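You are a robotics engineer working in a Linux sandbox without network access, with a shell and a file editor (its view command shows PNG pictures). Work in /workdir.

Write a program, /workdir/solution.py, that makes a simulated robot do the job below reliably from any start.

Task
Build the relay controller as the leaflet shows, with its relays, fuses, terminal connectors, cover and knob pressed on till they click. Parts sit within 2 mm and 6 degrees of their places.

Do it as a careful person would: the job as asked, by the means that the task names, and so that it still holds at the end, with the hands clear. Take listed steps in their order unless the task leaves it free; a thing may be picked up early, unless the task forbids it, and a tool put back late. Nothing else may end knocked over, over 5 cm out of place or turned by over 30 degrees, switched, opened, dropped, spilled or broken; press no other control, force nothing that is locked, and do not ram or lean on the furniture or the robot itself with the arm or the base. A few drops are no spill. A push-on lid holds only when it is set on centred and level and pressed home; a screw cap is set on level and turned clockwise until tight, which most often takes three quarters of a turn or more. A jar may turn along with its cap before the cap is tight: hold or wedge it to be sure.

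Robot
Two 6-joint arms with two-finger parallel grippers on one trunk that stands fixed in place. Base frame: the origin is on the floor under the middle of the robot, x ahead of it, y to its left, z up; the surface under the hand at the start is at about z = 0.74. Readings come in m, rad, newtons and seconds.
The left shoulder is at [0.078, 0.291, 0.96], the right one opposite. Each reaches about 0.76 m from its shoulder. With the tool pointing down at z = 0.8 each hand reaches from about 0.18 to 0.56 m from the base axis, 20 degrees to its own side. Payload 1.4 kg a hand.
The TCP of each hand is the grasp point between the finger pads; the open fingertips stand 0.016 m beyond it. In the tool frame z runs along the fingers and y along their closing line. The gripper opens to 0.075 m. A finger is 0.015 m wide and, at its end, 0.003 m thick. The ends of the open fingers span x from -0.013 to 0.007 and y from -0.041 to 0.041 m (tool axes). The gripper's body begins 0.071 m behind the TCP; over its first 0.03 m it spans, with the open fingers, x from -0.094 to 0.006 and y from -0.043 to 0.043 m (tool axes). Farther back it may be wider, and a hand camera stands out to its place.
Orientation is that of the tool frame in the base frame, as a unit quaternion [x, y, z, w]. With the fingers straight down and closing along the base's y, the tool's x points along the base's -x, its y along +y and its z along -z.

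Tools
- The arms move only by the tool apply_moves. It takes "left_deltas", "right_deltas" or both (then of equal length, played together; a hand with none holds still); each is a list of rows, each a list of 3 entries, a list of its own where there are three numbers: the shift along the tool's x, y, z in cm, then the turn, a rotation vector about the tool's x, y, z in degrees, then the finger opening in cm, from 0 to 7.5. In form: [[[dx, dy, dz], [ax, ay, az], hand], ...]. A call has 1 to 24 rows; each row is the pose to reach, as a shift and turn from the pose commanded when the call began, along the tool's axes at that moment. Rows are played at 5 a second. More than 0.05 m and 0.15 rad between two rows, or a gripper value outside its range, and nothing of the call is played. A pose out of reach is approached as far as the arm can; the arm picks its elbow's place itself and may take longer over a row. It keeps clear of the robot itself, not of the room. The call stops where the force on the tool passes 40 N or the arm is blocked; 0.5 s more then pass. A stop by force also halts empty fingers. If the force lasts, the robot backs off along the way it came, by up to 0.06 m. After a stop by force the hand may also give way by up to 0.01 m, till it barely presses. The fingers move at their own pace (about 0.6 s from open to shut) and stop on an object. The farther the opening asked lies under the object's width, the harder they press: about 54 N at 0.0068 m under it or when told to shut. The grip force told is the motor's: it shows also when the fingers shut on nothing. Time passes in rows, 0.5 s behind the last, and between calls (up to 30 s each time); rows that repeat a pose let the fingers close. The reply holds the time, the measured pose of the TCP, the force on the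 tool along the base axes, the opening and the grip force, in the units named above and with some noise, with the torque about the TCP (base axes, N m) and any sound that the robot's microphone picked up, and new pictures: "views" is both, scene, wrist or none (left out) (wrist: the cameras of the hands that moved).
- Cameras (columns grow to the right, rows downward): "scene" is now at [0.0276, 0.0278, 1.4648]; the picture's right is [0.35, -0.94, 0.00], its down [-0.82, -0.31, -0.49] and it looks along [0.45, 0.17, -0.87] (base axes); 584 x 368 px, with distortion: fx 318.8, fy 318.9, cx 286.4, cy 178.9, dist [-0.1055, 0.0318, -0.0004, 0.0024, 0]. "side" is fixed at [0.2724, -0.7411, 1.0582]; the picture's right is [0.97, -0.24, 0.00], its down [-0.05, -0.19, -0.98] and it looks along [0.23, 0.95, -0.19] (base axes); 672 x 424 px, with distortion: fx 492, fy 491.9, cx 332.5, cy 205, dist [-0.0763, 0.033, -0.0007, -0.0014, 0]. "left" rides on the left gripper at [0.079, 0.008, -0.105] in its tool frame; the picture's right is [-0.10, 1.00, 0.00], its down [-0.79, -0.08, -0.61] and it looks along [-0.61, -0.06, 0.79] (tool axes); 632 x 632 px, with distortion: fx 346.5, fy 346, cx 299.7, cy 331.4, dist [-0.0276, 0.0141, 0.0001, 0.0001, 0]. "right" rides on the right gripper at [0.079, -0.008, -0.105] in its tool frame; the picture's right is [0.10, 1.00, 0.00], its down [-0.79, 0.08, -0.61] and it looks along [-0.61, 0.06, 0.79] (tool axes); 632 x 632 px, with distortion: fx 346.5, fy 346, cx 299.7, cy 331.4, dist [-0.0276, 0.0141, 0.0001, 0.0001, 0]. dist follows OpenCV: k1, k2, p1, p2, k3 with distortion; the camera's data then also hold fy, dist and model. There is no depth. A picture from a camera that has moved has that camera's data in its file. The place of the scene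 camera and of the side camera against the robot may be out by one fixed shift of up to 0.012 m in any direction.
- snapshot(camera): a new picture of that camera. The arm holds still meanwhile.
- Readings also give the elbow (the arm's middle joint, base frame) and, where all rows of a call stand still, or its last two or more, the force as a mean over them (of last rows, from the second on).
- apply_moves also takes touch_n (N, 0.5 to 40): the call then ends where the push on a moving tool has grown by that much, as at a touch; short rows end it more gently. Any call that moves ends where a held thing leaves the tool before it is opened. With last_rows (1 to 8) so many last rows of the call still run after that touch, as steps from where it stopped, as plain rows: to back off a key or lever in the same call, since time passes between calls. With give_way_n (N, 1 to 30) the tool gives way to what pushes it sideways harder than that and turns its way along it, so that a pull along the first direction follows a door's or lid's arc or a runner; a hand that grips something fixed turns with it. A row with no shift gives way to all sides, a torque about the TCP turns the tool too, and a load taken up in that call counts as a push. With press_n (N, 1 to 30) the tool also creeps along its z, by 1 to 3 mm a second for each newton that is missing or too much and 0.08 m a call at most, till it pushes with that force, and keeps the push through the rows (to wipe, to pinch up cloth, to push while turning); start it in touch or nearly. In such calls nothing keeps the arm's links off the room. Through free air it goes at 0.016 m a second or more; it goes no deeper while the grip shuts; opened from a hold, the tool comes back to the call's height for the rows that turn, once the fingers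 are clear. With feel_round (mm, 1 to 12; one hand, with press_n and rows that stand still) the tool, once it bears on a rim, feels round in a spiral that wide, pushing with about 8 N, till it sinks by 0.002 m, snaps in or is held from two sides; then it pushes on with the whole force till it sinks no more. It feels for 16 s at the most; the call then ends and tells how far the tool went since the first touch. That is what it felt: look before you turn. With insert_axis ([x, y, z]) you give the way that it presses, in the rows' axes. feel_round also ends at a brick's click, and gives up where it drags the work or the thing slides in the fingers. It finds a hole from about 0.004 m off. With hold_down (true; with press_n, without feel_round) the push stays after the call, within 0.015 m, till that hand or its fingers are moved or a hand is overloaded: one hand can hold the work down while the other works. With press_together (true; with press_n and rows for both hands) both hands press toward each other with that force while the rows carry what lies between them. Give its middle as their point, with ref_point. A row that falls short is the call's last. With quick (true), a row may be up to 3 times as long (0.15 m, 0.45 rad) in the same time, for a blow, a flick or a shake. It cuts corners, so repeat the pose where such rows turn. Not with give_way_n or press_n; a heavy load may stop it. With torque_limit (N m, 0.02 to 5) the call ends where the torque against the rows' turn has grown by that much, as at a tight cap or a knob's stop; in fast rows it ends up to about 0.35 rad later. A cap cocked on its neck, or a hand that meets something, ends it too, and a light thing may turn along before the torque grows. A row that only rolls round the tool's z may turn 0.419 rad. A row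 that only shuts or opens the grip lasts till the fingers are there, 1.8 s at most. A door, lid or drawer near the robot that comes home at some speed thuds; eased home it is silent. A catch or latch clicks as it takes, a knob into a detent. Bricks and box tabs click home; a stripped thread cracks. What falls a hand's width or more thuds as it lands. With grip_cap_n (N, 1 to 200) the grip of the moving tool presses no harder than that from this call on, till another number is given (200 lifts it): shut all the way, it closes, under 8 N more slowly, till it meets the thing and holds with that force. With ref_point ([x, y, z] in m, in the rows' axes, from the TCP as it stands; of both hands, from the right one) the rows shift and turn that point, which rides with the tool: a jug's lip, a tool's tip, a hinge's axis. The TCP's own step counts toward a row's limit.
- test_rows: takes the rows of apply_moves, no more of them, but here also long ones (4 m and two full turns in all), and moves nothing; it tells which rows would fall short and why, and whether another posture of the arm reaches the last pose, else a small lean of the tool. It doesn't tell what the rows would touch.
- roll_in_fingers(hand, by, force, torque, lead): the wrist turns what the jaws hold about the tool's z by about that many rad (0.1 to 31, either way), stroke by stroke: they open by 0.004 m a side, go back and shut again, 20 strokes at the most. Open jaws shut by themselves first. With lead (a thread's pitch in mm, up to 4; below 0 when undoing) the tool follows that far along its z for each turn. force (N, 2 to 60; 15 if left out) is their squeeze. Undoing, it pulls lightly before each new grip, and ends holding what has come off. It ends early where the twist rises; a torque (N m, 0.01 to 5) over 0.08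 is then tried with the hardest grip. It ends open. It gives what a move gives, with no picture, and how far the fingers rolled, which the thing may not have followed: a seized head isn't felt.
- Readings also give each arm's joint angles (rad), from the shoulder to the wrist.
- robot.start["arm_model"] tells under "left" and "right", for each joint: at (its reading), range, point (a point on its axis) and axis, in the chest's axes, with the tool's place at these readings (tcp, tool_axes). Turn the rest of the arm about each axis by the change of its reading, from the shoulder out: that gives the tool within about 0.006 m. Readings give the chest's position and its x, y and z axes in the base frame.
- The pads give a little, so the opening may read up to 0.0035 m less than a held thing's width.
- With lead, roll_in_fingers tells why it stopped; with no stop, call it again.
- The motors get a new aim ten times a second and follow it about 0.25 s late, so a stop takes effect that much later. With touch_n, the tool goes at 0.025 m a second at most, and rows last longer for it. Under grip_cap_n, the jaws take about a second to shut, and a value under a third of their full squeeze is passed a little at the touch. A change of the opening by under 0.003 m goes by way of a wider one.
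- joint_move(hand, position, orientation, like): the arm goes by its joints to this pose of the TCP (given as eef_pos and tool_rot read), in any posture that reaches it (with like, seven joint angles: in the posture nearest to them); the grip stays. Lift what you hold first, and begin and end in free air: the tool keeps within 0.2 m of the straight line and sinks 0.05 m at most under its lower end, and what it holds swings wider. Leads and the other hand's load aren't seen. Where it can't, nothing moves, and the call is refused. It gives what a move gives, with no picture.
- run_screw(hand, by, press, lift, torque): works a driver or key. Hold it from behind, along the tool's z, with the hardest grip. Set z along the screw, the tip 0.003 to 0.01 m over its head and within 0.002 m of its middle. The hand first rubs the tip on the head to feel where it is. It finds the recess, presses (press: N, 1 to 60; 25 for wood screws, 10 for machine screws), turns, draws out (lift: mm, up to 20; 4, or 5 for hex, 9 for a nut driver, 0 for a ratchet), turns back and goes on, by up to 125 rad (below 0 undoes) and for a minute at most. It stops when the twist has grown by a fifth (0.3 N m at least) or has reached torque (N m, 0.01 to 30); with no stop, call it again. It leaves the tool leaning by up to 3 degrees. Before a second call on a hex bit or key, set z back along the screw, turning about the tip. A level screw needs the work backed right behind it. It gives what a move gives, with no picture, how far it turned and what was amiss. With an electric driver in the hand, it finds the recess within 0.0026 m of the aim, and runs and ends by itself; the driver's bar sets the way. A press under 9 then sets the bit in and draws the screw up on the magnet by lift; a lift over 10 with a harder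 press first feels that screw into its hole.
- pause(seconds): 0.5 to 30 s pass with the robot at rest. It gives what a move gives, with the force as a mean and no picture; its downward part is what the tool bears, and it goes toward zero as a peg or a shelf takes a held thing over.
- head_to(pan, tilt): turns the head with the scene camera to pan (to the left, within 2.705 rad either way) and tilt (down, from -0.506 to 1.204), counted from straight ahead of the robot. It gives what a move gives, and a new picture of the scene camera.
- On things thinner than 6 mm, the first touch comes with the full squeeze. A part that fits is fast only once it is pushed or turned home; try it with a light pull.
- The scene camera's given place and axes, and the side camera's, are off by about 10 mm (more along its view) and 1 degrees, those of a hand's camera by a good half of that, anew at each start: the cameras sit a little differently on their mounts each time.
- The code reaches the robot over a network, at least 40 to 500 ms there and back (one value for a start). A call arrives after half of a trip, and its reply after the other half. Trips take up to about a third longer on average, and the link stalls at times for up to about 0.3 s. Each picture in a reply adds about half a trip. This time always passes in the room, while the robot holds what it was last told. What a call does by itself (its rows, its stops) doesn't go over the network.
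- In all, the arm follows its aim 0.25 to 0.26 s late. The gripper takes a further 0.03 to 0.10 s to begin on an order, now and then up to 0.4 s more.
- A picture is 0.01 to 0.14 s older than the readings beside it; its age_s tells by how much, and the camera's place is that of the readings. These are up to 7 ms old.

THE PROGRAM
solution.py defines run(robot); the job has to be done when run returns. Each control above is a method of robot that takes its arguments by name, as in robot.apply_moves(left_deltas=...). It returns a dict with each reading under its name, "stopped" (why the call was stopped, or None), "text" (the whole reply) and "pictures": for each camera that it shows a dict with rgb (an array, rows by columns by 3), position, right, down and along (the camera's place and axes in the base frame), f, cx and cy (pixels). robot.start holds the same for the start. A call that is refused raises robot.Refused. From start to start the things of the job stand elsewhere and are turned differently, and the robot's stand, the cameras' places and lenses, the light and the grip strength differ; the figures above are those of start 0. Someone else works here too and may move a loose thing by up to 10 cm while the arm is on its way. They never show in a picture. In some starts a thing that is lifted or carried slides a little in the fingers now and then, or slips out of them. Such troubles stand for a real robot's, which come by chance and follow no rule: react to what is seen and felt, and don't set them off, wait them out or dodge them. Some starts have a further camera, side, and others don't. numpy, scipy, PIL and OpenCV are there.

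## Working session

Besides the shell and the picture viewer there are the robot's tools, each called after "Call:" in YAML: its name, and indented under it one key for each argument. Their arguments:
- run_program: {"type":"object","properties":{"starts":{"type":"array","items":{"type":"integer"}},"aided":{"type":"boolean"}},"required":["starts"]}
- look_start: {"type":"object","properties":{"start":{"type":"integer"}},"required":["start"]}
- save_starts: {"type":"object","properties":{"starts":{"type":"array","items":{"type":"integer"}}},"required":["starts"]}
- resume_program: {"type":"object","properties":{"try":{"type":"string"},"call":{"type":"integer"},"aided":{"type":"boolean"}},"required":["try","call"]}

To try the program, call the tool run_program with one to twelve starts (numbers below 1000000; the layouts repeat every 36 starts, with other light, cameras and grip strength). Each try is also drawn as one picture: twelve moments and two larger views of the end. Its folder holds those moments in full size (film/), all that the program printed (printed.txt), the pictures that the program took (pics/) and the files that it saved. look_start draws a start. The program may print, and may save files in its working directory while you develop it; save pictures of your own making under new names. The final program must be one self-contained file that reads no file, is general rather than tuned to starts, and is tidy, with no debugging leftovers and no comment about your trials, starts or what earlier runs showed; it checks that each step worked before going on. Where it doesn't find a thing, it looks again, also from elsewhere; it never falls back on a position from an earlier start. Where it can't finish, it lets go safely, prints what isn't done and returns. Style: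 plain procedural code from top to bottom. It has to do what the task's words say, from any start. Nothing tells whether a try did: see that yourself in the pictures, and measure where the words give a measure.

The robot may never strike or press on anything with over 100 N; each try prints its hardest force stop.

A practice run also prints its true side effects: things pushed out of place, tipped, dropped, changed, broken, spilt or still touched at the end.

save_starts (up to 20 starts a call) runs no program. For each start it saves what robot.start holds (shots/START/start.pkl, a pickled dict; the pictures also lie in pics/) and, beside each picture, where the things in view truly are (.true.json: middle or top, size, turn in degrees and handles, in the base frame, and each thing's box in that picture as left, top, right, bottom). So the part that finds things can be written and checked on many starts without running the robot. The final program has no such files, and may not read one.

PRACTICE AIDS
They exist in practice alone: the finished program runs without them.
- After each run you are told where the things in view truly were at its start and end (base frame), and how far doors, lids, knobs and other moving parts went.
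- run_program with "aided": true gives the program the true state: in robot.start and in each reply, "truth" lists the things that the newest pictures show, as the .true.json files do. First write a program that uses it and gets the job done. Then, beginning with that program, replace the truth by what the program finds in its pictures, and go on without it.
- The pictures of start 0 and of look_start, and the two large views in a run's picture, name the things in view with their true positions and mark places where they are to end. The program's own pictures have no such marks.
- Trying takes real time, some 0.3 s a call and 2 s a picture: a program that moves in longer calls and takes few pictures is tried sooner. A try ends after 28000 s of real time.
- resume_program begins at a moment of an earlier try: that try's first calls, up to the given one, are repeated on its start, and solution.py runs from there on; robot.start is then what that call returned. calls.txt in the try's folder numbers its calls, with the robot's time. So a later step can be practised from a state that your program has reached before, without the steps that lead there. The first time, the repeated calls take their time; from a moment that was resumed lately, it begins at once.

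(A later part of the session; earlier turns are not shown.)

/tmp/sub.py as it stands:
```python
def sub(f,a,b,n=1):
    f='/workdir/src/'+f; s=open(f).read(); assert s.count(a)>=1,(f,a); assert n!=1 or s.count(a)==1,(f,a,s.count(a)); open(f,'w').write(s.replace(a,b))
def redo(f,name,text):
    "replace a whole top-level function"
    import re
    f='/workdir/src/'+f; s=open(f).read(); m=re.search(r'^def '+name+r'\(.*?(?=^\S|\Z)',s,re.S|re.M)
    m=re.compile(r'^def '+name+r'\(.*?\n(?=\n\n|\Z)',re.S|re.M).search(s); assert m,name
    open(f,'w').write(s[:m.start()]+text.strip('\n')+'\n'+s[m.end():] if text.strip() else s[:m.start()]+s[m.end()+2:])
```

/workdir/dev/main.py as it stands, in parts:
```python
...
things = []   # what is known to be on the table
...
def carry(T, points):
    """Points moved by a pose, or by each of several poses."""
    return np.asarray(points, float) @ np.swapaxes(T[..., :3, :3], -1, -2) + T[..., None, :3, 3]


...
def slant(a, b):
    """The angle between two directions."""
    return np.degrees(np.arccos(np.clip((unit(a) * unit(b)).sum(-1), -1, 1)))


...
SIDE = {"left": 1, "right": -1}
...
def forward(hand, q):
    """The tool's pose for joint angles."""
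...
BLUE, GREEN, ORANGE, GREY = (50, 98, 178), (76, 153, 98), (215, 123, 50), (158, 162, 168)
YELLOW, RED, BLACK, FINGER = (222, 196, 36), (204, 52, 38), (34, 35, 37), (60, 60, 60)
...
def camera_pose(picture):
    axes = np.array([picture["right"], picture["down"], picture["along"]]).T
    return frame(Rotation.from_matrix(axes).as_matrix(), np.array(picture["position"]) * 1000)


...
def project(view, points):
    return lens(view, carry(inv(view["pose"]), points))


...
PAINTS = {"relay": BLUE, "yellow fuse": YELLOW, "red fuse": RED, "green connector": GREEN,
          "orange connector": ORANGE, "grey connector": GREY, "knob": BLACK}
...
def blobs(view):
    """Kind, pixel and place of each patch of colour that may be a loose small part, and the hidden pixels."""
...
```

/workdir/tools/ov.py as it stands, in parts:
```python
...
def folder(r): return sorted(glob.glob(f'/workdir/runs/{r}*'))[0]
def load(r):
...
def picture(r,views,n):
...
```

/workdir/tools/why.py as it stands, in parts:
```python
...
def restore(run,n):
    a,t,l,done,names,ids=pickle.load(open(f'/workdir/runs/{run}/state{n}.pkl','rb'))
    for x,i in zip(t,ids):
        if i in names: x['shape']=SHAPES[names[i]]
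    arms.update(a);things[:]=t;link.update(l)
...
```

View /workdir/v2.png

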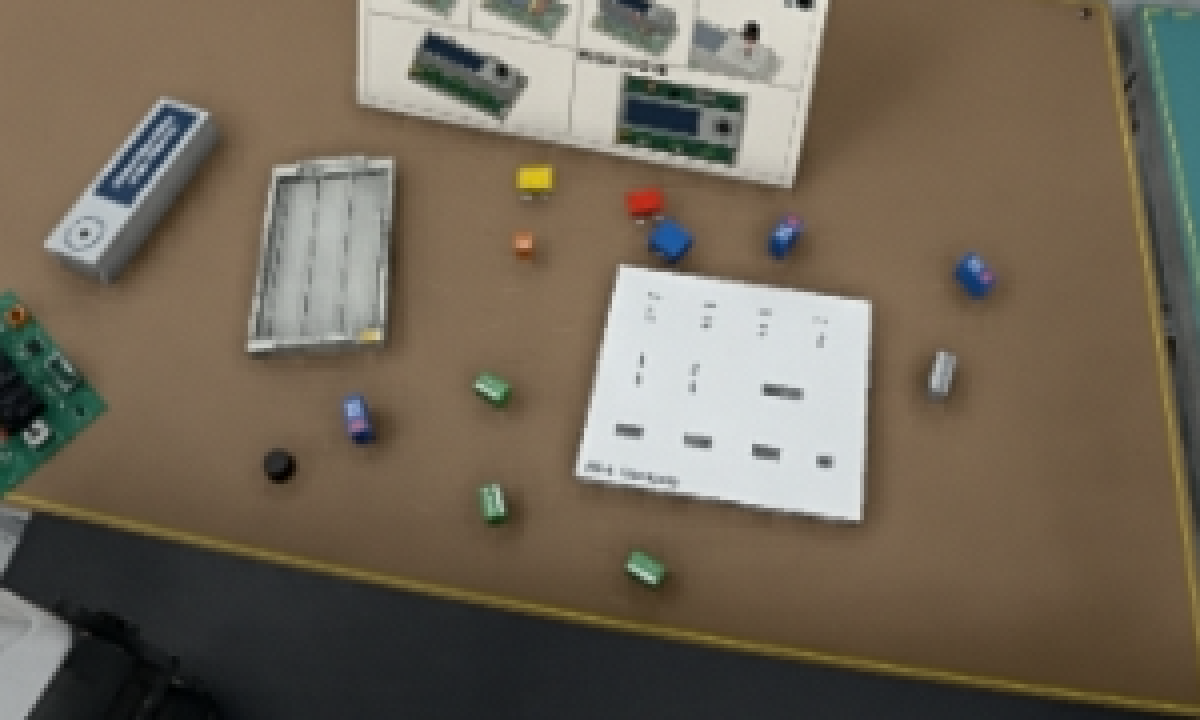

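```bash
cd /workdir; for r in runs/04[258]_*; do echo -n "$(basename $r): "; grep -m1 "notice.*| " $r/log.txt | python -c "
import sys,re,collections
l=sys.stdin.read().split('|')[-1]
c=collections.Counter(re.findall(r'([a-z ]+)\?\(',l));want={' relay':4,' yellow f':1,' red fuse':1,' green co':3,' grey con':1,' orange c':1,' knob':1}
print({k:c[k]-v for k,v in want.items() if c[k]!=v},end='; ')"; done; echo
```

```text
042_start253: {' relay': -1, ' grey con': 1}; 042_start255: {' orange c': 1}; 042_start257: {' orange c': -1}; 042_start258: {}; 042_start259: {}; 042_start260: {}; 042_start261: {}; 042_start263: {}; 042_start264: {}; 042_start265: {}; 042_start266: {' orange c': 1}; 042_start269: {}; 045_start270: {}; 045_start272: {}; 045_start274: {' relay': -1, ' grey con': 2}; 045_start275: {}; 045_start276: {}; 045_start277: {}; 045_start278: {}; 045_start280: {}; 045_start281: {}; 045_start282: {}; 045_start283: {' relay': -1, ' grey con': 1, ' orange c': 1}; 045_start284: {}; 048_start257: {' orange c': -1}; 048_start287: {' relay': -1, ' grey con': 1}; 048_start52: {' grey con': 2}; 048_start53: {}; 048_start54: {}; 048_start55: {}; 
```

```bash
cd /workdir; export OMP_NUM_THREADS=1; grep -n "orange" runs/042_start257/log.txt | cut -c1-200 | head -5; cat src/d_motion.py | sed -n '/^def view_of\|^def look\|^def overview\|^def picture/,/^$/p'; sed -n 1,75p src/c_vision.py; cat tools/ov.py | head -30
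```

```text
def look(hand):
    """A picture from a hand's camera once it has come to rest, with the fingers as they stand in it."""
    arm = arms[hand]
    for _ in range(4):
        picture = listen(link["robot"].snapshot(camera=hand))["pictures"][hand]
        read = camera_pose(picture) @ inv(arm["stated eye"])
        if norm((read - reading(hand))[:3, 3]) < 2.5:
            break
        link["reply"] = listen(link["robot"].pause(seconds=1))
    view = view_of(picture, corrected(hand, read) @ arm["eye"])
    view.update(hand=hand, stated=inverse(hand, read), tool=corrected(hand, read))
    view["screens"] = [(shape_of(finger_solids(opening(hand)) + [PALM]), view["tool"])]
    return view

def overview(pan, tilt):
    """A picture from the head's camera."""
    link["reply"] = link["robot"].head_to(pan=pan, tilt=tilt)
    picture = link["reply"]["pictures"]["scene"]
    return dict(view_of(picture, camera_pose(picture) @ link["head"]), hand=None,
                stated=camera_pose(picture), screens=[])


# ---------------------------------------------------------------- pictures

def tint(rgb):
    """Colours as red-green, yellow-blue and a lightly weighted brightness."""
    r, g, b = np.moveaxis(np.log(np.maximum(rgb, 0) + 25.0), -1, 0)
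    return np.stack([r - g, (r + g) / 2 - b, 0.15 * (r + g + b)], -1).astype(np.float32)


def lit(paint, normal):
    """A paint's colour on a face: upright faces are darker and lack the sheen of those that look up."""
    upward = np.maximum(np.asarray(normal)[..., 2:], -0.2)
    return np.maximum(np.array(paint) - 22 * (1 - upward), 5) * (0.56 + 0.44 * upward)


def likeness(tints, expected, width):
    return np.exp(-0.5 * (((tints - expected) / width) ** 2).sum(-1))


def table_likeness(tints):
    return likeness(tints, tint(TABLE), np.float32([0.06, 0.09, 0.4]))


def balanced(rgb):
    """The picture with its colours scaled so that the table has its usual brown; burnt-out parts stay white."""
    rgb = rgb.astype(np.float32)
    pixels = rgb[::4, ::4].reshape(-1, 3) + 1
    warm, yellow = np.log(pixels[:, 0] / pixels[:, 1]), np.log(pixels[:, 1] / pixels[:, 2])
    brown = (warm > 0.08) & (warm < 0.36) & (yellow > 0.02) & (yellow < 0.42) & (pixels[:, 0] > 40)
    image = rgb * (TABLE / np.median(pixels[brown], 0)).astype(np.float32) if brown.sum() > 200 else rgb
    burnt = np.clip((rgb.min(-1, keepdims=True) - 215) / 25, 0, 1)
    return image + burnt * (image.max(-1, keepdims=True) - image)


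def camera_pose(picture):
    axes = np.array([picture["right"], picture["down"], picture["along"]]).T
    return frame(Rotation.from_matrix(axes).as_matrix(), np.array(picture["position"]) * 1000)


def view_of(picture, pose):
    image = balanced(picture["rgb"])
    tints = tint(image)
    return dict(image=image, tint=tints, labels=sort_colours(tints), pose=pose, size=np.array(image.shape[1::-1]),
                focal=np.array([picture["f"], picture["fy"]]), centre=np.array([picture["cx"], picture["cy"]]),
                dist=picture["dist"])


def lens(view, points):
    """The pixels of points given in the camera's frame."""
    depth = np.maximum(points[..., 2], 1e-3)
    x, y = np.clip(points[..., 0] / depth, -2, 2), np.clip(points[..., 1] / depth, -2, 2)
    k1, k2, p1, p2, k3 = view["dist"]
    r = x * x + y * y
    gain = 1 + r * (k1 + r * (k2 + r * k3))
    bent = np.stack([x * gain + 2 * p1 * x * y + p2 * (r + 2 * x * x),
                     y * gain + 2 * p2 * x * y + p1 * (r + 2 * y * y)], -1)
    return bent * view["focal"] + view["centre"]


def project(view, points):
    return lens(view, carry(inv(view["pose"]), points))


def rays(view, pixels):
    """The directions through pixels, in the camera's frame and one unit deep."""
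    directions = np.zeros(np.shape(pixels)[:-1] + (3,)) + UP
    for _ in range(6):
        directions[..., :2] += (pixels - lens(view, directions)) / view["focal"]
    return directions


def ground(view, pixels, z):
    """Where the rays through pixels come down to a height."""
    eye, directions = view["pose"][:3, 3], rays(view, pixels) @ view["pose"][:3, :3].T
    return eye + directions * (z - eye[2]) / np.minimum(directions[..., 2:], -1e-3)
"""ov.py RUN view[:full] ... : overlays of the fits made in those views -> v.png"""
import sys,glob,pickle,json; sys.path[:0]=['/workdir/dev','/workdir/tools']
from main import *
import main as M
def folder(r): return sorted(glob.glob(f'/workdir/runs/{r}*'))[0]
def load(r):
    f=open(folder(r)+'/fits.pkl','rb');views={};shapes={};fits={}
    while True:
        try: x=pickle.load(f)
        except Exception: break
        if x[0]=='shape': shapes[x[1]]=x[2]
        elif x[0]=='view': views[x[1]]=x[2:]
        else: fits.setdefault(x[1],[]).append((x[2],shapes[x[3]],x[4],x[5]))
    return views,fits
def picture(r,views,n):
    v=dict(views[n][0]);cam=v['hand'] or 'scene'
    fs=[f for f in sorted(glob.glob(folder(r)+f'/pics/*_{cam}.png'))]
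    ns=[k for k in views if (views[k][0]['hand'] or 'scene')==cam]
    off=OFF.setdefault((r,cam),1 if fs[0].split('/')[-1].startswith('000') else 0)
    path=fs[ns.index(n)+off];rgb=cv2.imread(path)[:,:,::-1].copy()
    v['image']=balanced(rgb);v['tint']=tint(v['image']);v['labels']=sort_colours(v['tint']);v['rgb']=rgb
    v['screens']=[(shape_of(finger_solids(views[n][1])+[PALM]),v['tool'])] if v['hand'] else []
    return v
OFF={}
def draw(view,bodies,s=2,box=None,pad=25,others=()):
    im=np.clip(view['image'],0,255).astype(np.uint8)[:,:,::-1]
    if box is None:
        uv=project(view,carry(bodies[0][1],bodies[0][0]['corners']));box=np.r_[np.clip(uv.min(0)-pad,0,view['size']-20),np.clip(uv.max(0)+pad,20,view['size'])].astype(int)
    s=s or 560/max(box[2]-box[0],box[3]-box[1])
    lo=np.array(box[:2]);im=cv2.resize(im[box[1]:box[3],box[0]:box[2]],None,fx=s,fy=s,interpolation=cv2.INTER_CUBIC)
```

```bash
cd /workdir; export OMP_NUM_THREADS=1; cat > /tmp/sv.py <<'E'
import sys,glob,os; sys.path[:0]=['/workdir/tools']
from why import *
import ov
def survey_of(run):
    views,fits=ov.load(run);ns=[n for n in views if not views[n][0]['hand']]
    st=sorted(int(s.split('state')[-1][:-4]) for s in glob.glob(f'/workdir/runs/{run}/state*.pkl'))[0]
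    n=max(k for k in ns if k<=st);restore(run,st)
    things[:]=[t for t in things if t['kind'] not in PAINTS]
    return ov.picture(run,views,n),views[n][2]
if __name__=='__main__':
  ims=[]
  pal=np.array([BLUE,YELLOW,RED,GREEN,ORANGE,GREY,BLACK,(120,90,60)],np.uint8)
  for run in sys.argv[1:]:
    v,truth=survey_of(run);found,hidden=blobs(v)
    small=[t for t in truth if any(k in t['name'] for k in('relay','fuse','connector','knob'))]
    for t in small:
        k=[k for k in PAINTS if all(w in t['name'] for w in k.split())][0];l,tp,r,b=t['box'];c=np.array([(l+r)/2,(tp+b)/2])
        if not any(f['kind']==k and norm(f['pixel']-c)<8 for f in found):
            x,y=c.astype(int);a=np.clip(v['image'][y-12:y+12,x-12:x+12],0,255).astype(np.uint8);lab=pal[v['labels'][y-12:y+12,x-12:x+12]]
            lab[hidden[y-12:y+12,x-12:x+12]]//=2
            ims.append(cv2.resize(np.vstack([a,lab])[:,:,::-1],None,fx=8,fy=8,interpolation=0));print(run,k,t.get('middle'),[(f['kind'],round(f['area'])) for f in found if norm(f['pixel']-c)<12])
  if ims: cv2.imwrite('v2.png',np.hstack(ims))
E
python /tmp/sv.py 042_start253 042_start257 045_start274 045_start283 048_start287 048_start257 2>&1 | tail
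```

```text
Traceback (most recent call last):
  File "/tmp/sv.py", line 17, in <module>
    k=[k for k in PAINTS if all(w in t['name'] for w in k.split())][0];l,tp,r,b=t['box'];c=np.array([(l+r)/2,(tp+b)/2])
                                                                                ~^^^^^^^
KeyError: 'box'
```

View /workdir/v2.png

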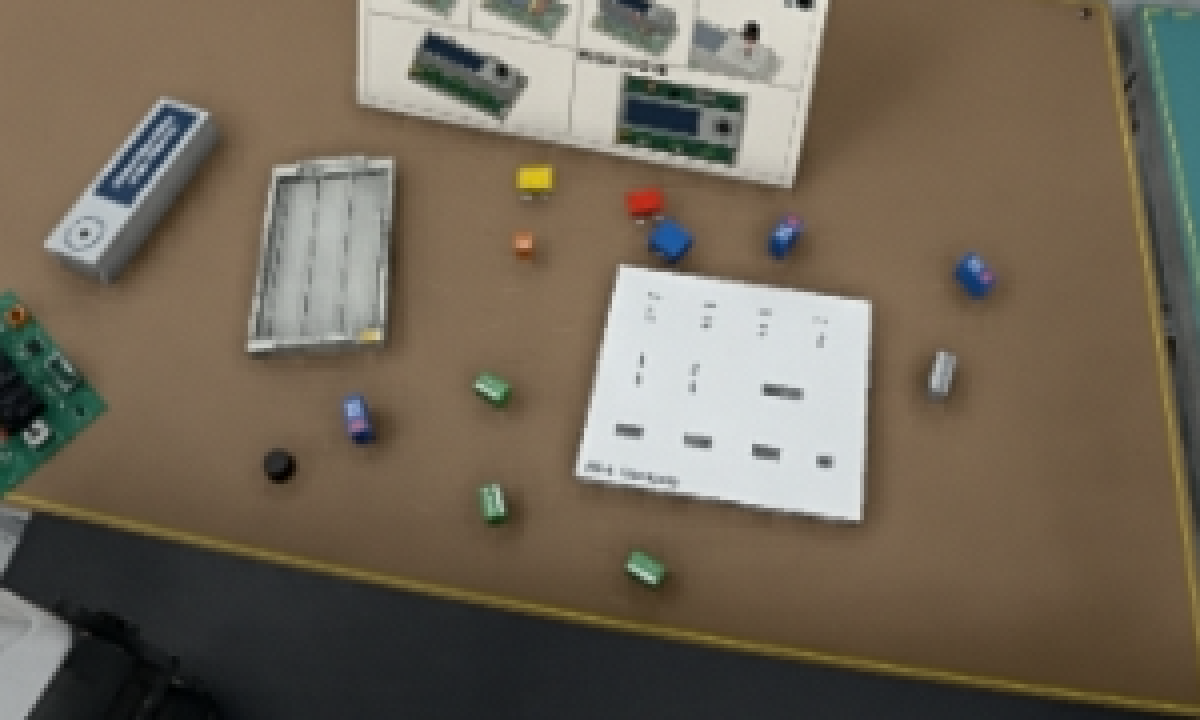

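```bash
cd /workdir; export OMP_NUM_THREADS=1; python - <<'E'
s=open('/tmp/sv.py').read()
s=s.replace("l,tp,r,b=t['box'];c=np.array([(l+r)/2,(tp+b)/2])","c=project(v,np.array([t['middle']])*1000)[0]").replace("-c)<8 ","-c)<16 ").replace("x,y=c.astype(int);","near=[f for f in found if norm(f['pixel']-c)<16];x,y=(near[0]['pixel'] if near else c).astype(int);").replace('12:','14:').replace('+12','+14').replace('fx=8,fy=8','fx=7,fy=7')
open('/tmp/sv.py','w').write(s)
E
python /tmp/sv.py 042_start253 042_start257 045_start274 045_start283 048_start287 048_start257 2>&1 | tail
```

```text
Traceback (most recent call last):
  File "/tmp/sv.py", line 17, in <module>
    k=[k for k in PAINTS if all(w in t['name'] for w in k.split())][0];c=project(v,np.array([t['middle']])*1000)[0]
                                                                                             ~^^^^^^^^^^
KeyError: 'middle'
```

View /workdir/v2.png

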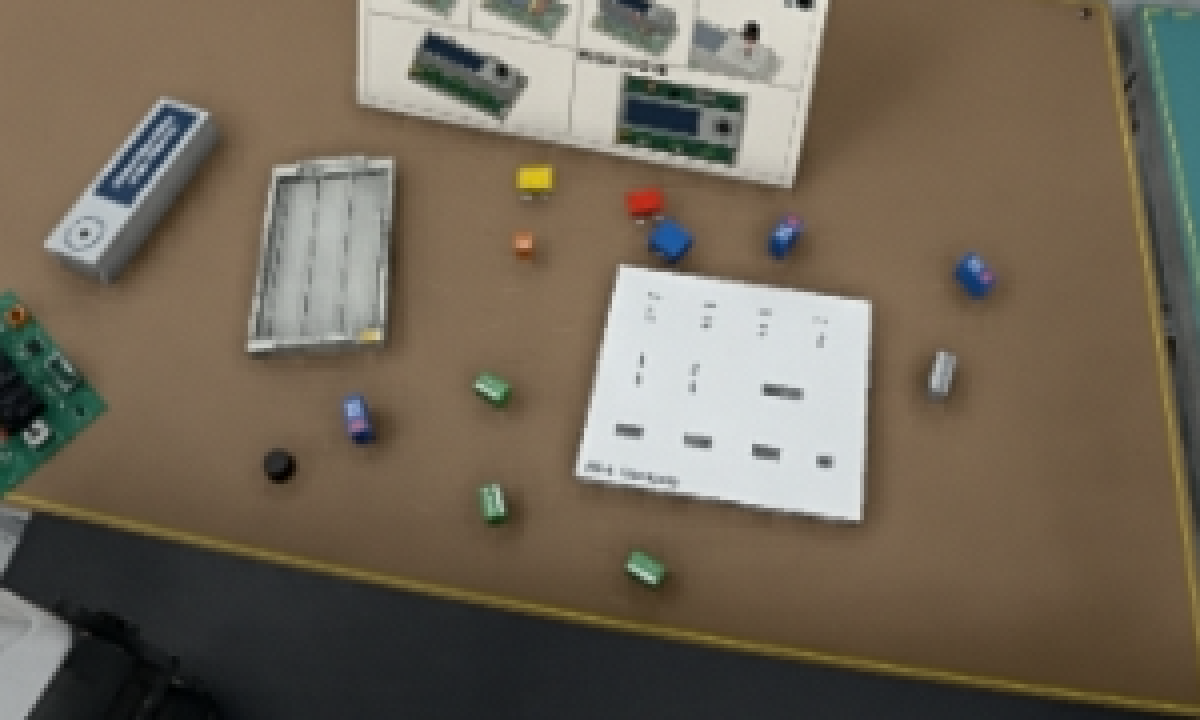

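```bash
cd /workdir; export OMP_NUM_THREADS=1; python - <<'E'
import sys; sys.path[:0]=['/tmp']
from sv import *
v,t=survey_of('042_start253');print(t[0])
E
```

```text
{'name': 'grey controller housing', 'centre': [0.338, 0.082, 0.751], 'size': [0.18, 0.108, 0.022], 'yaw': 3.0, 'tilt': 0, 'foot_top_z': [0.74, 0.762]}
```

```bash
cd /workdir; export OMP_NUM_THREADS=1; sed -i "s/'middle'/'centre'/g" /tmp/sv.py; rm v2.png; python /tmp/sv.py 042_start253 042_start257 045_start274 045_start283 048_start287 048_start257 2>&1 | tail; ls v2.png
```

```text
042_start253 relay [0.225, 0.194, 0.756] [('grey connector', 536)]
042_start257 orange connector [0.309, 0.107, 0.752] []
045_start274 relay [0.291, 0.25, 0.756] [('grey connector', 316)]
045_start283 relay [0.504, -0.089, 0.756] [('grey connector', 647)]
048_start287 relay [0.292, 0.282, 0.756] [('grey connector', 750)]
048_start257 orange connector [0.309, 0.107, 0.752] []
v2.png
```

View /workdir/v2.png

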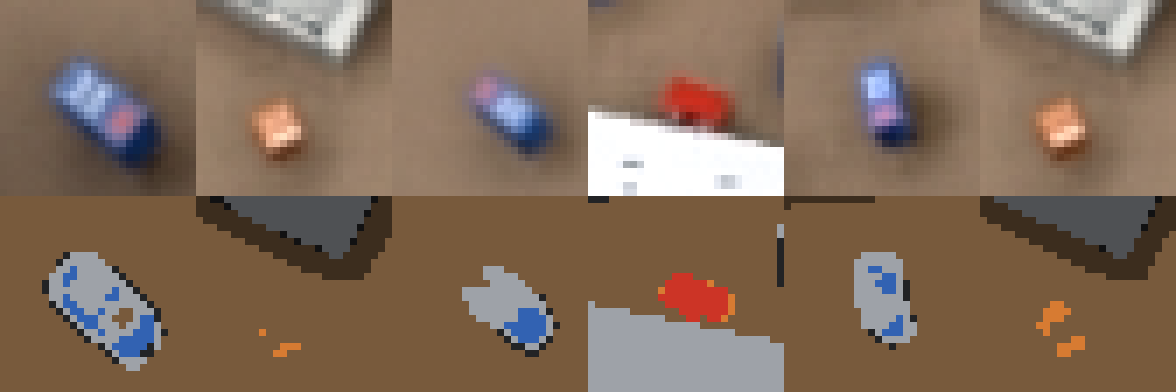

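```bash
cd /workdir; export OMP_NUM_THREADS=1; cp -r src src_048; cat tools/sub.py; cat tools/perch.py | head -40; cat /tmp/fo2.py | head -40; grep -n "find_on\|lift_off" runs/048_start*/log.txt | grep -v "None" | cut -c1-200
```

```text
def sub(f,a,b,n=1):
    f='/workdir/src/'+f.removesuffix('.py')+'.py'; s=open(f).read(); assert s.count(a)>=1,(f,a); assert n!=1 or s.count(a)==1,(f,a,s.count(a)); open(f,'w').write(s.replace(a,b))
def redo(f,name,text):
    "replace a whole top-level function"
    import re
    f='/workdir/src/'+f.removesuffix('.py')+'.py'; s=open(f).read(); m=re.search(r'^def '+name+r'\(.*?(?=^\S|\Z)',s,re.S|re.M)
    m=re.compile(r'^def '+name+r'\(.*?\n(?=\n\n|\Z)',re.S|re.M).search(s); assert m,name
    open(f,'w').write(s[:m.start()]+text.strip('\n')+'\n'+s[m.end():] if text.strip() else s[:m.start()]+s[m.end()+2:])
import sys; sys.path[:0]=['/workdir/dev','/workdir/tools']
from ov import *
np.set_printoptions(precision=1,suppress=True,linewidth=200)
NAMES=dict(housing='housing',board='board',cover='cover',tray='tray')
def cases():
    """view, things, kind, true part (centre in my frame), whether it lies on a large thing"""
    for d in sorted(glob.glob('/workdir/runs/047_*')):
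        views,_=load(d.split('/')[-1])
        for f in sorted(glob.glob(d+'/case*.pkl'),key=lambda f:int(f.split('case')[1][:-4])):
            v,th,kind,large=pickle.load(open(f,'rb'));T=views[v['n']][2] or []
            L=[t for t in th if t['kind']==large][0];tl=[x for x in T if x['name'].endswith(large)]
            off=np.r_[L['pose'][:2,3]-np.array(tl[0]['centre'][:2])*1000,0] if tl else np.zeros(3)
            P=[dict(x,c=np.array(x['centre'])*1000+off) for x in T if all(w in x['name'] for w in kind.split()) and not(x['tilt']<3 and abs(x['centre'][2]-.768)<.0015 and kind=='relay' and large=='housing')]
            P=[x for x in P if (np.abs(carry(inv(L['pose']),[x['c']])[0,:2])<SHAPES[large]['high'][:2]+8).all()]
            yield d[-2:]+'/'+str(v['n']),v,th,kind,L,P[0] if P else None
if __name__=='__main__':
    ims=[]
    for k,(name,v,th,kind,L,p) in enumerate(cases()):
        if p is None or k%2: continue
        c=project(v,[p['c']])[0];im=cv2.getRectSubPix(np.clip(v['image'],0,255).astype(np.uint8)[:,:,::-1].copy(),(110,110),tuple(map(float,c)))
        im=cv2.resize(im,None,fx=2,fy=2,interpolation=cv2.INTER_CUBIC);cv2.putText(im,f"{name} {kind[:8]} t{p['tilt']}",(2,14),0,.45,(0,0,255),1);ims.append(im)
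    cv2.imwrite('/workdir/v.png',sheet(ims,6,(220,220)))
import sys; sys.path[:0]=['/workdir/dev','/workdir/tools']
from perch import *
import time
from scipy.spatial import ConvexHull
for h in SIDE: arms[h]=dict(offset=np.zeros(6))
link['table']=ConvexHull(lattice([190,900],[-400,750])).equations
for k,(name,v,th,kind,L,p) in enumerate(cases()):
    things[:]=th;t=time.time()
    r=find_on(v,L,kind);sh=SHAPES[kind];s='-'
    if r:
        c=carry(r['pose'],[(sh['low']+sh['high'])/2])[0]
        s=f"{(c-p['c']).round().astype(int)} t{slant(r['pose'][:3,2],UP):.0f}/{p['tilt']}" if p else 'none'
        things[:]=[x for x in things if x['kind'] in LARGE+('leaflet',) or norm(middle_of(x)-c)>25]+[r]
        places=free_places(r,relief(),steady_rests(r));m=plan(r,places,np.zeros(len(places)),False)
        s+=' NOPLAN' if m is None else f" {m['hand'][0]}{slant((r['pose']@m['grip'])[:3,2],-UP):.0f} w{m['width']} m{m['margins'][0]}"
    if p or r: print(name,kind[:6],L['kind'][:4],s,f'{time.time()-t:.0f}s',end=' | ' if k%2==0 else '\n')
runs/048_start257/log.txt:823: 746 1473.8       find_on view746 -> <grey connector (353.1,335.8,777.0 y-179.7 t1.2)>  
runs/048_start257/log.txt:824: 746 1473.8       lift_off <grey connector (353.1,335.8,777.0 y-179.7 t1.2)>
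runs/048_start257/log.txt:841: 756 1497.2       find_on view756 -> <grey connector (353.4,334.2,778.6 y-176.9 t23.6)>  [1.6s]
runs/048_start257/log.txt:842: 756 1497.2       lift_off <grey connector (353.4,334.2,778.6 y-176.9 t23.6)>
runs/048_start257/log.txt:874: 769 1531.1       find_on view769 -> <grey connector (253.1,-108.5,748.2 y-83.4 rest4 t3.3)>  
runs/048_start257/log.txt:875: 769 1531.1       lift_off <grey connector (253.1,-108.5,748.2 y-83.4 rest4 t3.3)>
runs/048_start257/log.txt:887: 773 1546.3       find_on view773 -> <grey connector (254.7,-106.5,748.1 y-83.6 rest4 t4.6)>  
runs/048_start257/log.txt:888: 773 1546.3       lift_off <grey connector (254.7,-106.5,748.1 y-83.6 rest4 t4.6)>
runs/048_start257/log.txt:900: 777 1561.8       find_on view777 -> <grey connector (250.8,-109.4,746.9 y-82.7 rest4 t3.3)>  [2.9s]
runs/048_start257/log.txt:901: 777 1561.8       lift_off <grey connector (250.8,-109.4,746.9 y-82.7 rest4 t3.3)>
runs/048_start257/log.txt:913: 781 1577.7       find_on view781 -> <grey connector (253.6,-108.9,747.9 y-83.2 rest4 t3.4)>  
runs/048_start257/log.txt:914: 781 1577.7       lift_off <grey connector (253.6,-108.9,747.9 y-83.2 rest4 t3.4)>
runs/048_start257/log.txt:926: 785 1592.9       find_on view785 -> <grey connector (254.6,-106.8,748.1 y-83.6 rest4 t4.6)>  
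runs/048_start257/log.txt:927: 785 1592.9       lift_off <grey connector (254.6,-106.8,748.1 y-83.6 rest4 t4.6)>
runs/048_start52/log.txt:500: 475  954.4       find_on view475 -> <relay (390.4,617.3,770.1 y153.7 rest1 t10.0)>  
runs/048_start52/log.txt:501: 475  954.4       lift_off <relay (390.4,617.3,770.1 y153.7 rest1 t10.0)>
runs/048_start55/log.txt:711: 682 1389.0       find_on view682 -> <orange connector (515.4,-34.5,753.1 y-45.6 t2.9)>  
runs/048_start55/log.txt:712: 682 1389.0       lift_off <orange connector (515.4,-34.5,753.1 y-45.6 t2.9)>
runs/048_start55/log.txt:911: 873 1759.0       find_on view873 -> <knob (395.3,376.6,793.1 y32.2 t0.9)>  
runs/048_start55/log.txt:912: 873 1759.0       lift_off <knob (395.3,376.6,793.1 y32.2 t0.9)>
```

```bash
cd /workdir; export OMP_NUM_THREADS=1; sed -n '790,945p' runs/048_start257/log.txt | grep -v "notice\| fit view" | cut -c1-170 | head -120; python tools/ov.py 048_start257 746 756 769 >/dev/null 2>&1
```

```text
 736 1445.4           identify view736 grey connector share 0.23 (275.6,-100.6,758.0 y6.4 rest2 t2.1) ['9.58', '9.43', '9.39']
 736 1445.4       = False  
 738 1450.4         identify view738 grey connector share 0.17 (388.5,299.7,739.3 y-175.4 t0.5) ['9.84', '9.43', '8.68']
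 738 1450.4         identify view738 grey connector share 0.33 (381.2,196.7,780.4 y87.2 t2.4) ['7.51', '7.26', '7.06']
 738 1450.4         identify view738 grey connector share 0.17 (397.0,129.2,758.7 y-3.4 t1.1) ['8.30', '8.17', '8.08']
 738 1450.4       find_on view738 -> None  [3.5s]
 738 1450.4       inspect <grey connector (260.5,-101.9,740.0 y0.0)>
 740 1458.3           identify view740 grey connector share 0.26 (248.2,-97.9,763.3 y-178.9 rest2 t2.7) ['9.71', '9.63', '9.56']
 740 1458.3       = False  
 742 1462.9         identify view742 grey connector share 0.21 (395.6,272.7,760.3 y-2.1 t4.1) ['7.67', '7.49', '7.47']
 742 1462.9       find_on view742 -> None  
 742 1462.9       inspect <grey connector (259.7,-102.6,740.0 y0.0)>
 744 1468.3           identify view744 grey connector share 0.27 (277.4,-101.4,756.9 y2.3 rest2 t5.3) ['9.36', '9.27', '9.22']
 744 1468.3       = False  
 746 1473.8         identify view746 grey connector share 0.63 (350.4,335.6,780.0 y-179.5 t1.1) ['10.41', '10.35', '10.26']
 746 1473.8       find_on view746 -> <grey connector (353.1,335.8,777.0 y-179.7 t1.2)>  
 746 1473.8       lift_off <grey connector (353.1,335.8,777.0 y-179.7 t1.2)>
 746 1473.8         plan <grey connector (353.1,335.8,777.0 y-179.7 t1.2)> -> [left w33 grip[ 0.  0. 90.]@[-0.   0.7 29. ] ->(271.0,514.0,740.0 y60.0) cost 0 goal 86 marg
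 746 1473.8         take <grey connector (353.1,335.8,777.0 y-179.7 t1.2)>
 750 1484.4             refit view750 grey connector share 0.32 (355.8,324.0,773.8 y-179.1 t1.2) [-2.6 11.8 -3.  -0.  -0.   0.7]
 751 1484.4             refit view751 grey connector share 0.33 (345.8,325.9,770.3 y-179.7 t1.2) [ 7.5 10.  -6.4 -0.   0.   0.1]
 751 1484.4         = False  
 751 1484.4       = False  
 751 1484.4       inspect <grey connector (260.5,-101.9,740.0 y0.0)>
 754 1491.5           identify view754 grey connector share 0.23 (275.1,-102.0,756.6 y6.1 rest2 t1.4) ['9.49', '9.36', '9.27']
 754 1491.5       = False  
 756 1497.2         identify view756 grey connector share 0.61 (351.1,331.9,782.0 y-179.4 t23.5) ['10.38', '9.98', '9.98']
 756 1497.2       find_on view756 -> <grey connector (353.4,334.2,778.6 y-176.9 t23.6)>  [1.6s]
 756 1497.2       lift_off <grey connector (353.4,334.2,778.6 y-176.9 t23.6)>
 756 1497.2         plan <grey connector (353.4,334.2,778.6 y-176.9 t23.6)> -> [left w33 grip[ -0.  -0. -90.]@[ 0.  -0.7 29. ] ->(271.0,514.0,740.0 y-120.0) cost 0 goal 9
 756 1497.2         take <grey connector (353.4,334.2,778.6 y-176.9 t23.6)>
 760 1509.7             refit view760 grey connector share 0.26 (364.5,337.7,781.5 y-179.2 t23.6) [-11.3  -3.7   1.4   0.    0.9  -2.1]
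 761 1509.7             refit view761 grey connector share 0.27 (364.5,337.7,781.6 y-179.1 t23.6) [-11.3  -3.7   1.5  -0.    0.9  -2. ]
 761 1509.7         = False  
 761 1509.7       = False  
 761 1509.7       inspect <grey connector (259.3,-102.4,740.0 y0.0)>
 763 1514.4           identify view763 grey connector share 0.23 (275.1,-101.6,756.8 y6.3 rest2 t1.1) ['9.63', '9.55', '9.54']
 763 1514.4       = False  
 765 1520.0         identify view765 grey connector share 0.27 (335.1,343.8,775.4 y4.1 t2.8) ['9.30', '9.22', '9.22']
 765 1520.0         identify view765 grey connector share 0.29 (336.0,344.2,777.6 y4.7 t2.6) ['9.71', '9.69', '9.45']
 765 1520.0         identify view765 grey connector share 0.24 (355.8,345.1,777.7 y1.3 t3.8) ['10.34', '10.22', '10.16']
 765 1520.0       find_on view765 -> None  [2.8s]
 765 1520.0       inspect <grey connector (259.7,-102.3,740.0 y0.0)>
 767 1527.9           identify view767 grey connector share 0.27 (277.5,-100.5,757.5 y5.7 rest2 t5.2) ['9.38', '9.21', '9.20']
 767 1527.9       = False  
 769 1531.1         identify view769 grey connector share 0.81 (253.4,-105.6,753.1 y-83.3 rest4 t2.8) ['10.83', '10.04', '9.92']
 769 1531.1       find_on view769 -> <grey connector (253.1,-108.5,748.2 y-83.4 rest4 t3.3)>  
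 769 1531.1       lift_off <grey connector (253.1,-108.5,748.2 y-83.4 rest4 t3.3)>
 769 1531.1         plan <grey connector (253.1,-108.5,748.2 y-83.4 rest4 t3.3)> -> None  [7.5s]
 769 1531.1       = False  
 769 1531.1       inspect <grey connector (263.8,-103.5,740.0 y0.0)>
 771 1542.3           identify view771 grey connector share 0.25 (248.3,-99.5,764.2 y-170.6 rest2 t4.1) ['9.74', '9.67', '9.59']
 771 1542.3       = False  
 773 1546.3         identify view773 grey connector share 0.57 (253.8,-105.7,751.9 y-83.0 rest4 t2.1) ['10.73', '10.38', '10.23']
 773 1546.3       find_on view773 -> <grey connector (254.7,-106.5,748.1 y-83.6 rest4 t4.6)>  
 773 1546.3       lift_off <grey connector (254.7,-106.5,748.1 y-83.6 rest4 t4.6)>
 773 1546.3         plan <grey connector (254.7,-106.5,748.1 y-83.6 rest4 t4.6)> -> None  [7.5s]
 773 1546.3       = False  
 773 1546.3       inspect <grey connector (263.5,-103.8,740.0 y0.0)>
 775 1558.3           identify view775 grey connector share 0.24 (274.1,-101.6,759.2 y2.8 rest2 t1.6) ['9.68', '9.59', '9.49']
 775 1558.3       = False  
 777 1561.8         identify view777 grey connector share 0.82 (251.7,-108.1,748.8 y-82.9 rest4 t2.6) ['10.46', '10.38', '10.28']
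 777 1561.8       find_on view777 -> <grey connector (250.8,-109.4,746.9 y-82.7 rest4 t3.3)>  [2.9s]
 777 1561.8       lift_off <grey connector (250.8,-109.4,746.9 y-82.7 rest4 t3.3)>
 777 1561.8         plan <grey connector (250.8,-109.4,746.9 y-82.7 rest4 t3.3)> -> None  [7.2s]
 777 1561.8       = False  
 777 1561.8       inspect <grey connector (261.5,-104.4,740.0 y0.0)>
 779 1574.4           identify view779 grey connector share 0.15 (251.2,-105.2,756.3 y4.8 rest1 t0.9) ['9.41', '9.40', '9.40']
 779 1574.4       = False  
 781 1577.7         identify view781 grey connector share 0.79 (253.8,-105.6,753.5 y-83.2 rest4 t2.6) ['10.80', '10.10', '10.01']
 781 1577.7       find_on view781 -> <grey connector (253.6,-108.9,747.9 y-83.2 rest4 t3.4)>  
 781 1577.7       lift_off <grey connector (253.6,-108.9,747.9 y-83.2 rest4 t3.4)>
 781 1577.7         plan <grey connector (253.6,-108.9,747.9 y-83.2 rest4 t3.4)> -> None  [7.4s]
 781 1577.7       = False  
 781 1577.7       inspect <grey connector (264.2,-103.7,740.0 y0.0)>
 783 1588.9           identify view783 grey connector share 0.28 (275.1,-106.6,760.3 y-19.2 rest2 t4.3) ['9.57', '9.52', '9.43']
 783 1588.9       = False  
 785 1592.9         identify view785 grey connector share 0.59 (253.6,-106.0,752.0 y-82.9 rest4 t2.1) ['10.79', '10.29', '9.99']
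 785 1592.9       find_on view785 -> <grey connector (254.6,-106.8,748.1 y-83.6 rest4 t4.6)>  
 785 1592.9       lift_off <grey connector (254.6,-106.8,748.1 y-83.6 rest4 t4.6)>
 785 1592.9         plan <grey connector (254.6,-106.8,748.1 y-83.6 rest4 t4.6)> -> None  [7.4s]
 785 1592.9       = False  
 785 1592.9       inspect <grey connector (263.5,-104.1,740.0 y0.0)>
 787 1604.6           identify view787 grey connector share 0.85 (250.2,-106.0,752.9 y-83.8 rest4 t2.7) ['11.35', '10.95', '9.57']
 787 1604.6       = True  
 787 1604.6     = None  
 787 1604.6     inspect <grey connector (250.2,-106.0,746.9 y-83.8 rest4)> 0
 789 1607.1         identify view789 grey connector share 0.26 (274.7,-106.5,760.2 y-18.0 rest2 t3.9) ['9.58', '9.52', '9.51']
 789 1607.1     = False  
 789 1607.1     inspect <grey connector (250.2,-106.0,746.9 y-83.8 rest4)> 1
 791 1610.8         identify view791 grey connector share 0.58 (250.5,-105.4,753.8 y-83.3 rest4 t2.2) ['11.18', '10.66', '10.37']
 791 1610.8     = True  
```

View /workdir/v.png

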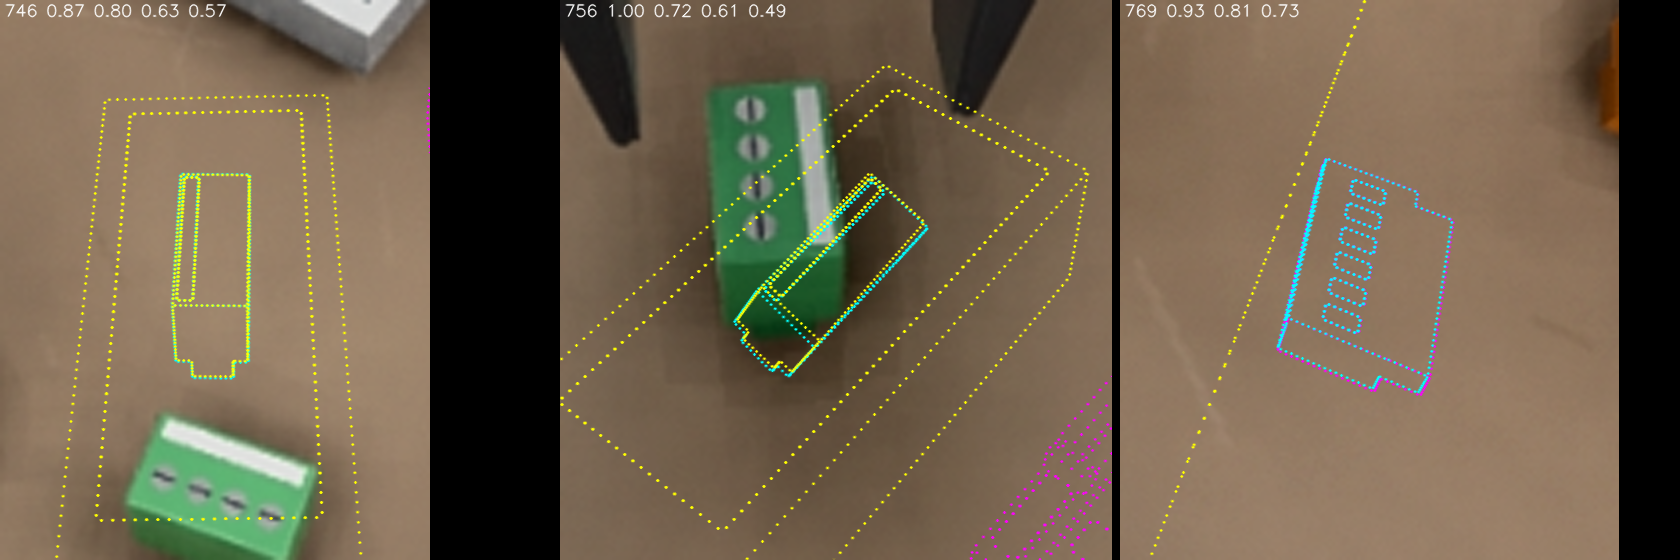

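```bash
cd /workdir; export OMP_NUM_THREADS=1; sed -n '1,8p;745,748p' runs/048_start257/calls.txt | cut -c1-150; python - <<'E'
s=open('/workdir/tools/ov.py').read()
s=s.replace("""    ns=[k for k in views if (views[k][0]['hand'] or 'scene')==cam]
""","""    ns=[k for k in views if (views[k][0]['hand'] or 'scene')==cam]
    if v['hand']:
        for f in fs:
            if f not in POS: POS[f]=json.load(open(f[:-3]+'json'))
        want=forward(cam,v['stated'])[:3,3];best=[]
        for f in fs:
            p=POS[f];T=camera_pose(p);best.append(norm(T[:3,3]-v['pose'][:3,3])+5*slant(T[:3,:3].T,v['pose'][:3,:3].T).max())
        calls=[l.split() for l in open(folder(r)+'/calls.txt') if 'snapshot' in l and cam in l]
        nums=[int(''.join(c for c in l[0] if c.isdigit())) for l in calls]
        if len(nums)+1==len(fs) and n in nums: ns=nums
""").replace("OFF={}","OFF={};POS={}")
import re
s=re.sub(r"        for f in fs:\n            if f not in POS.*?max\(\)\)\n","",s,flags=re.S)
open('/workdir/tools/ov.py','w').write(s)
E
python tools/ov.py 048_start257 746 756 767 769 2>&1 | tail -3
```

```text
1 3.6 s apply_moves
2 3.7 s snapshot
3 8.8 s apply_moves
4 8.9 s snapshot
5 10.4 s head_to
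6 15.8 s apply_moves
7 15.9 s snapshot
8 20.4 s apply_moves
745 1473.8 s apply_moves
746 1473.9 s snapshot
747 1479.8 s apply_moves
748 1481.8 s apply_moves
```

View /workdir/v.png

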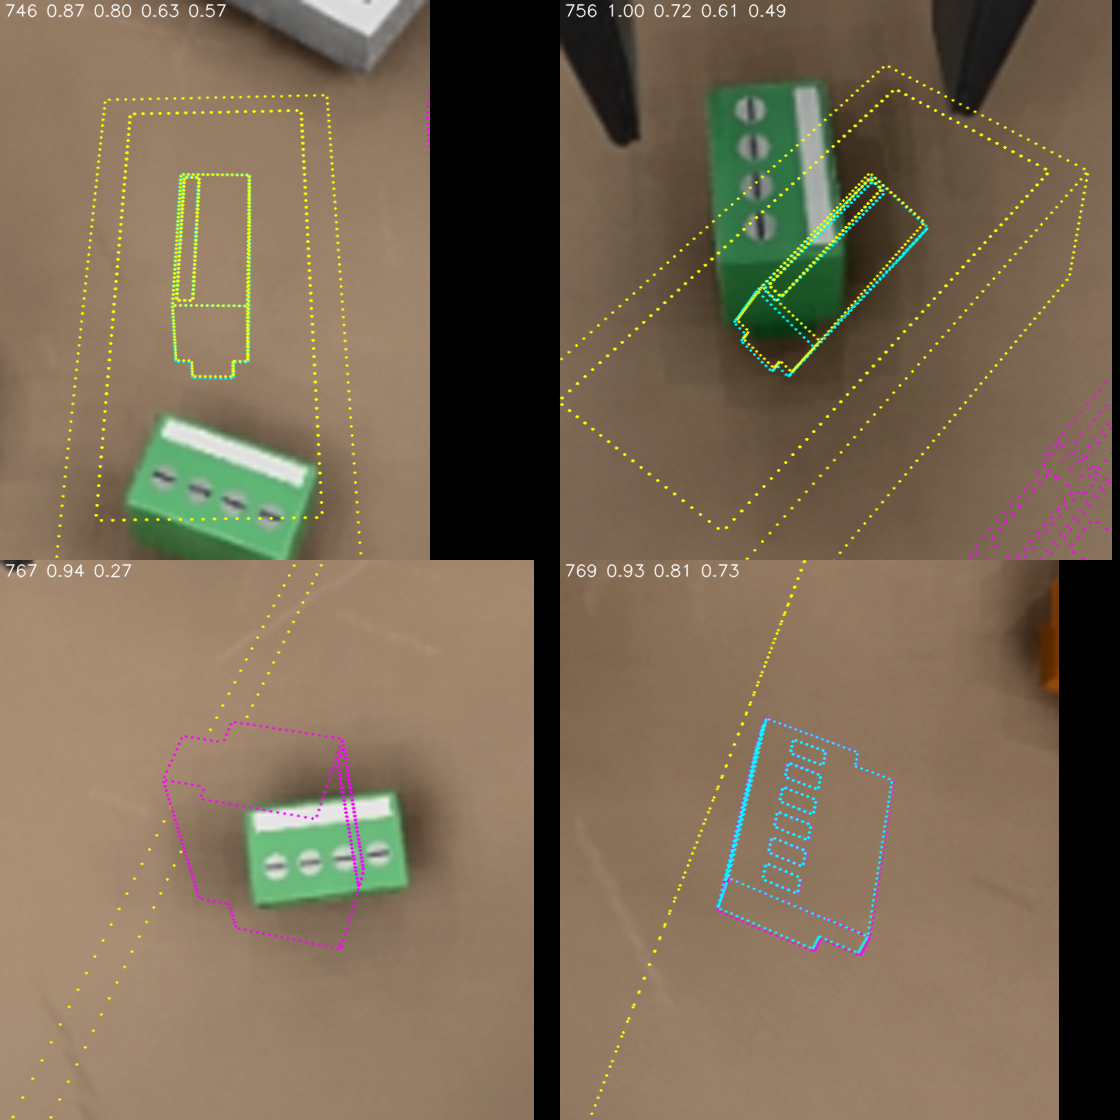

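```bash
cd /workdir; export OMP_NUM_THREADS=1; python - <<'E'
import re
s=open('/workdir/tools/ov.py').read()
s=re.sub(r"    if v\['hand'\]:\n        calls=.*?ns=nums\n","",s,flags=re.S)
s=s.replace("    path=fs[ns.index(n)+off];","""    path=fs[ns.index(n)+off]
    if v['hand']:
        want=carry(forward(cam,v['stated']),[(79,8*SIDE[cam],-105)])[0];c=fs[ns.index(n)+off:][:25]
        d=np.array([norm(np.array(json.load(open(f[:-3]+'json'))['position'])*1000-want) for f in c]);path=c[int(np.argmax(d<d.min()+.3))]
    """)
open('/workdir/tools/ov.py','w').write(s)
E
python tools/ov.py 048_start257 746 756 767 769 2>&1 | tail -3
```

```text
(no output)
```

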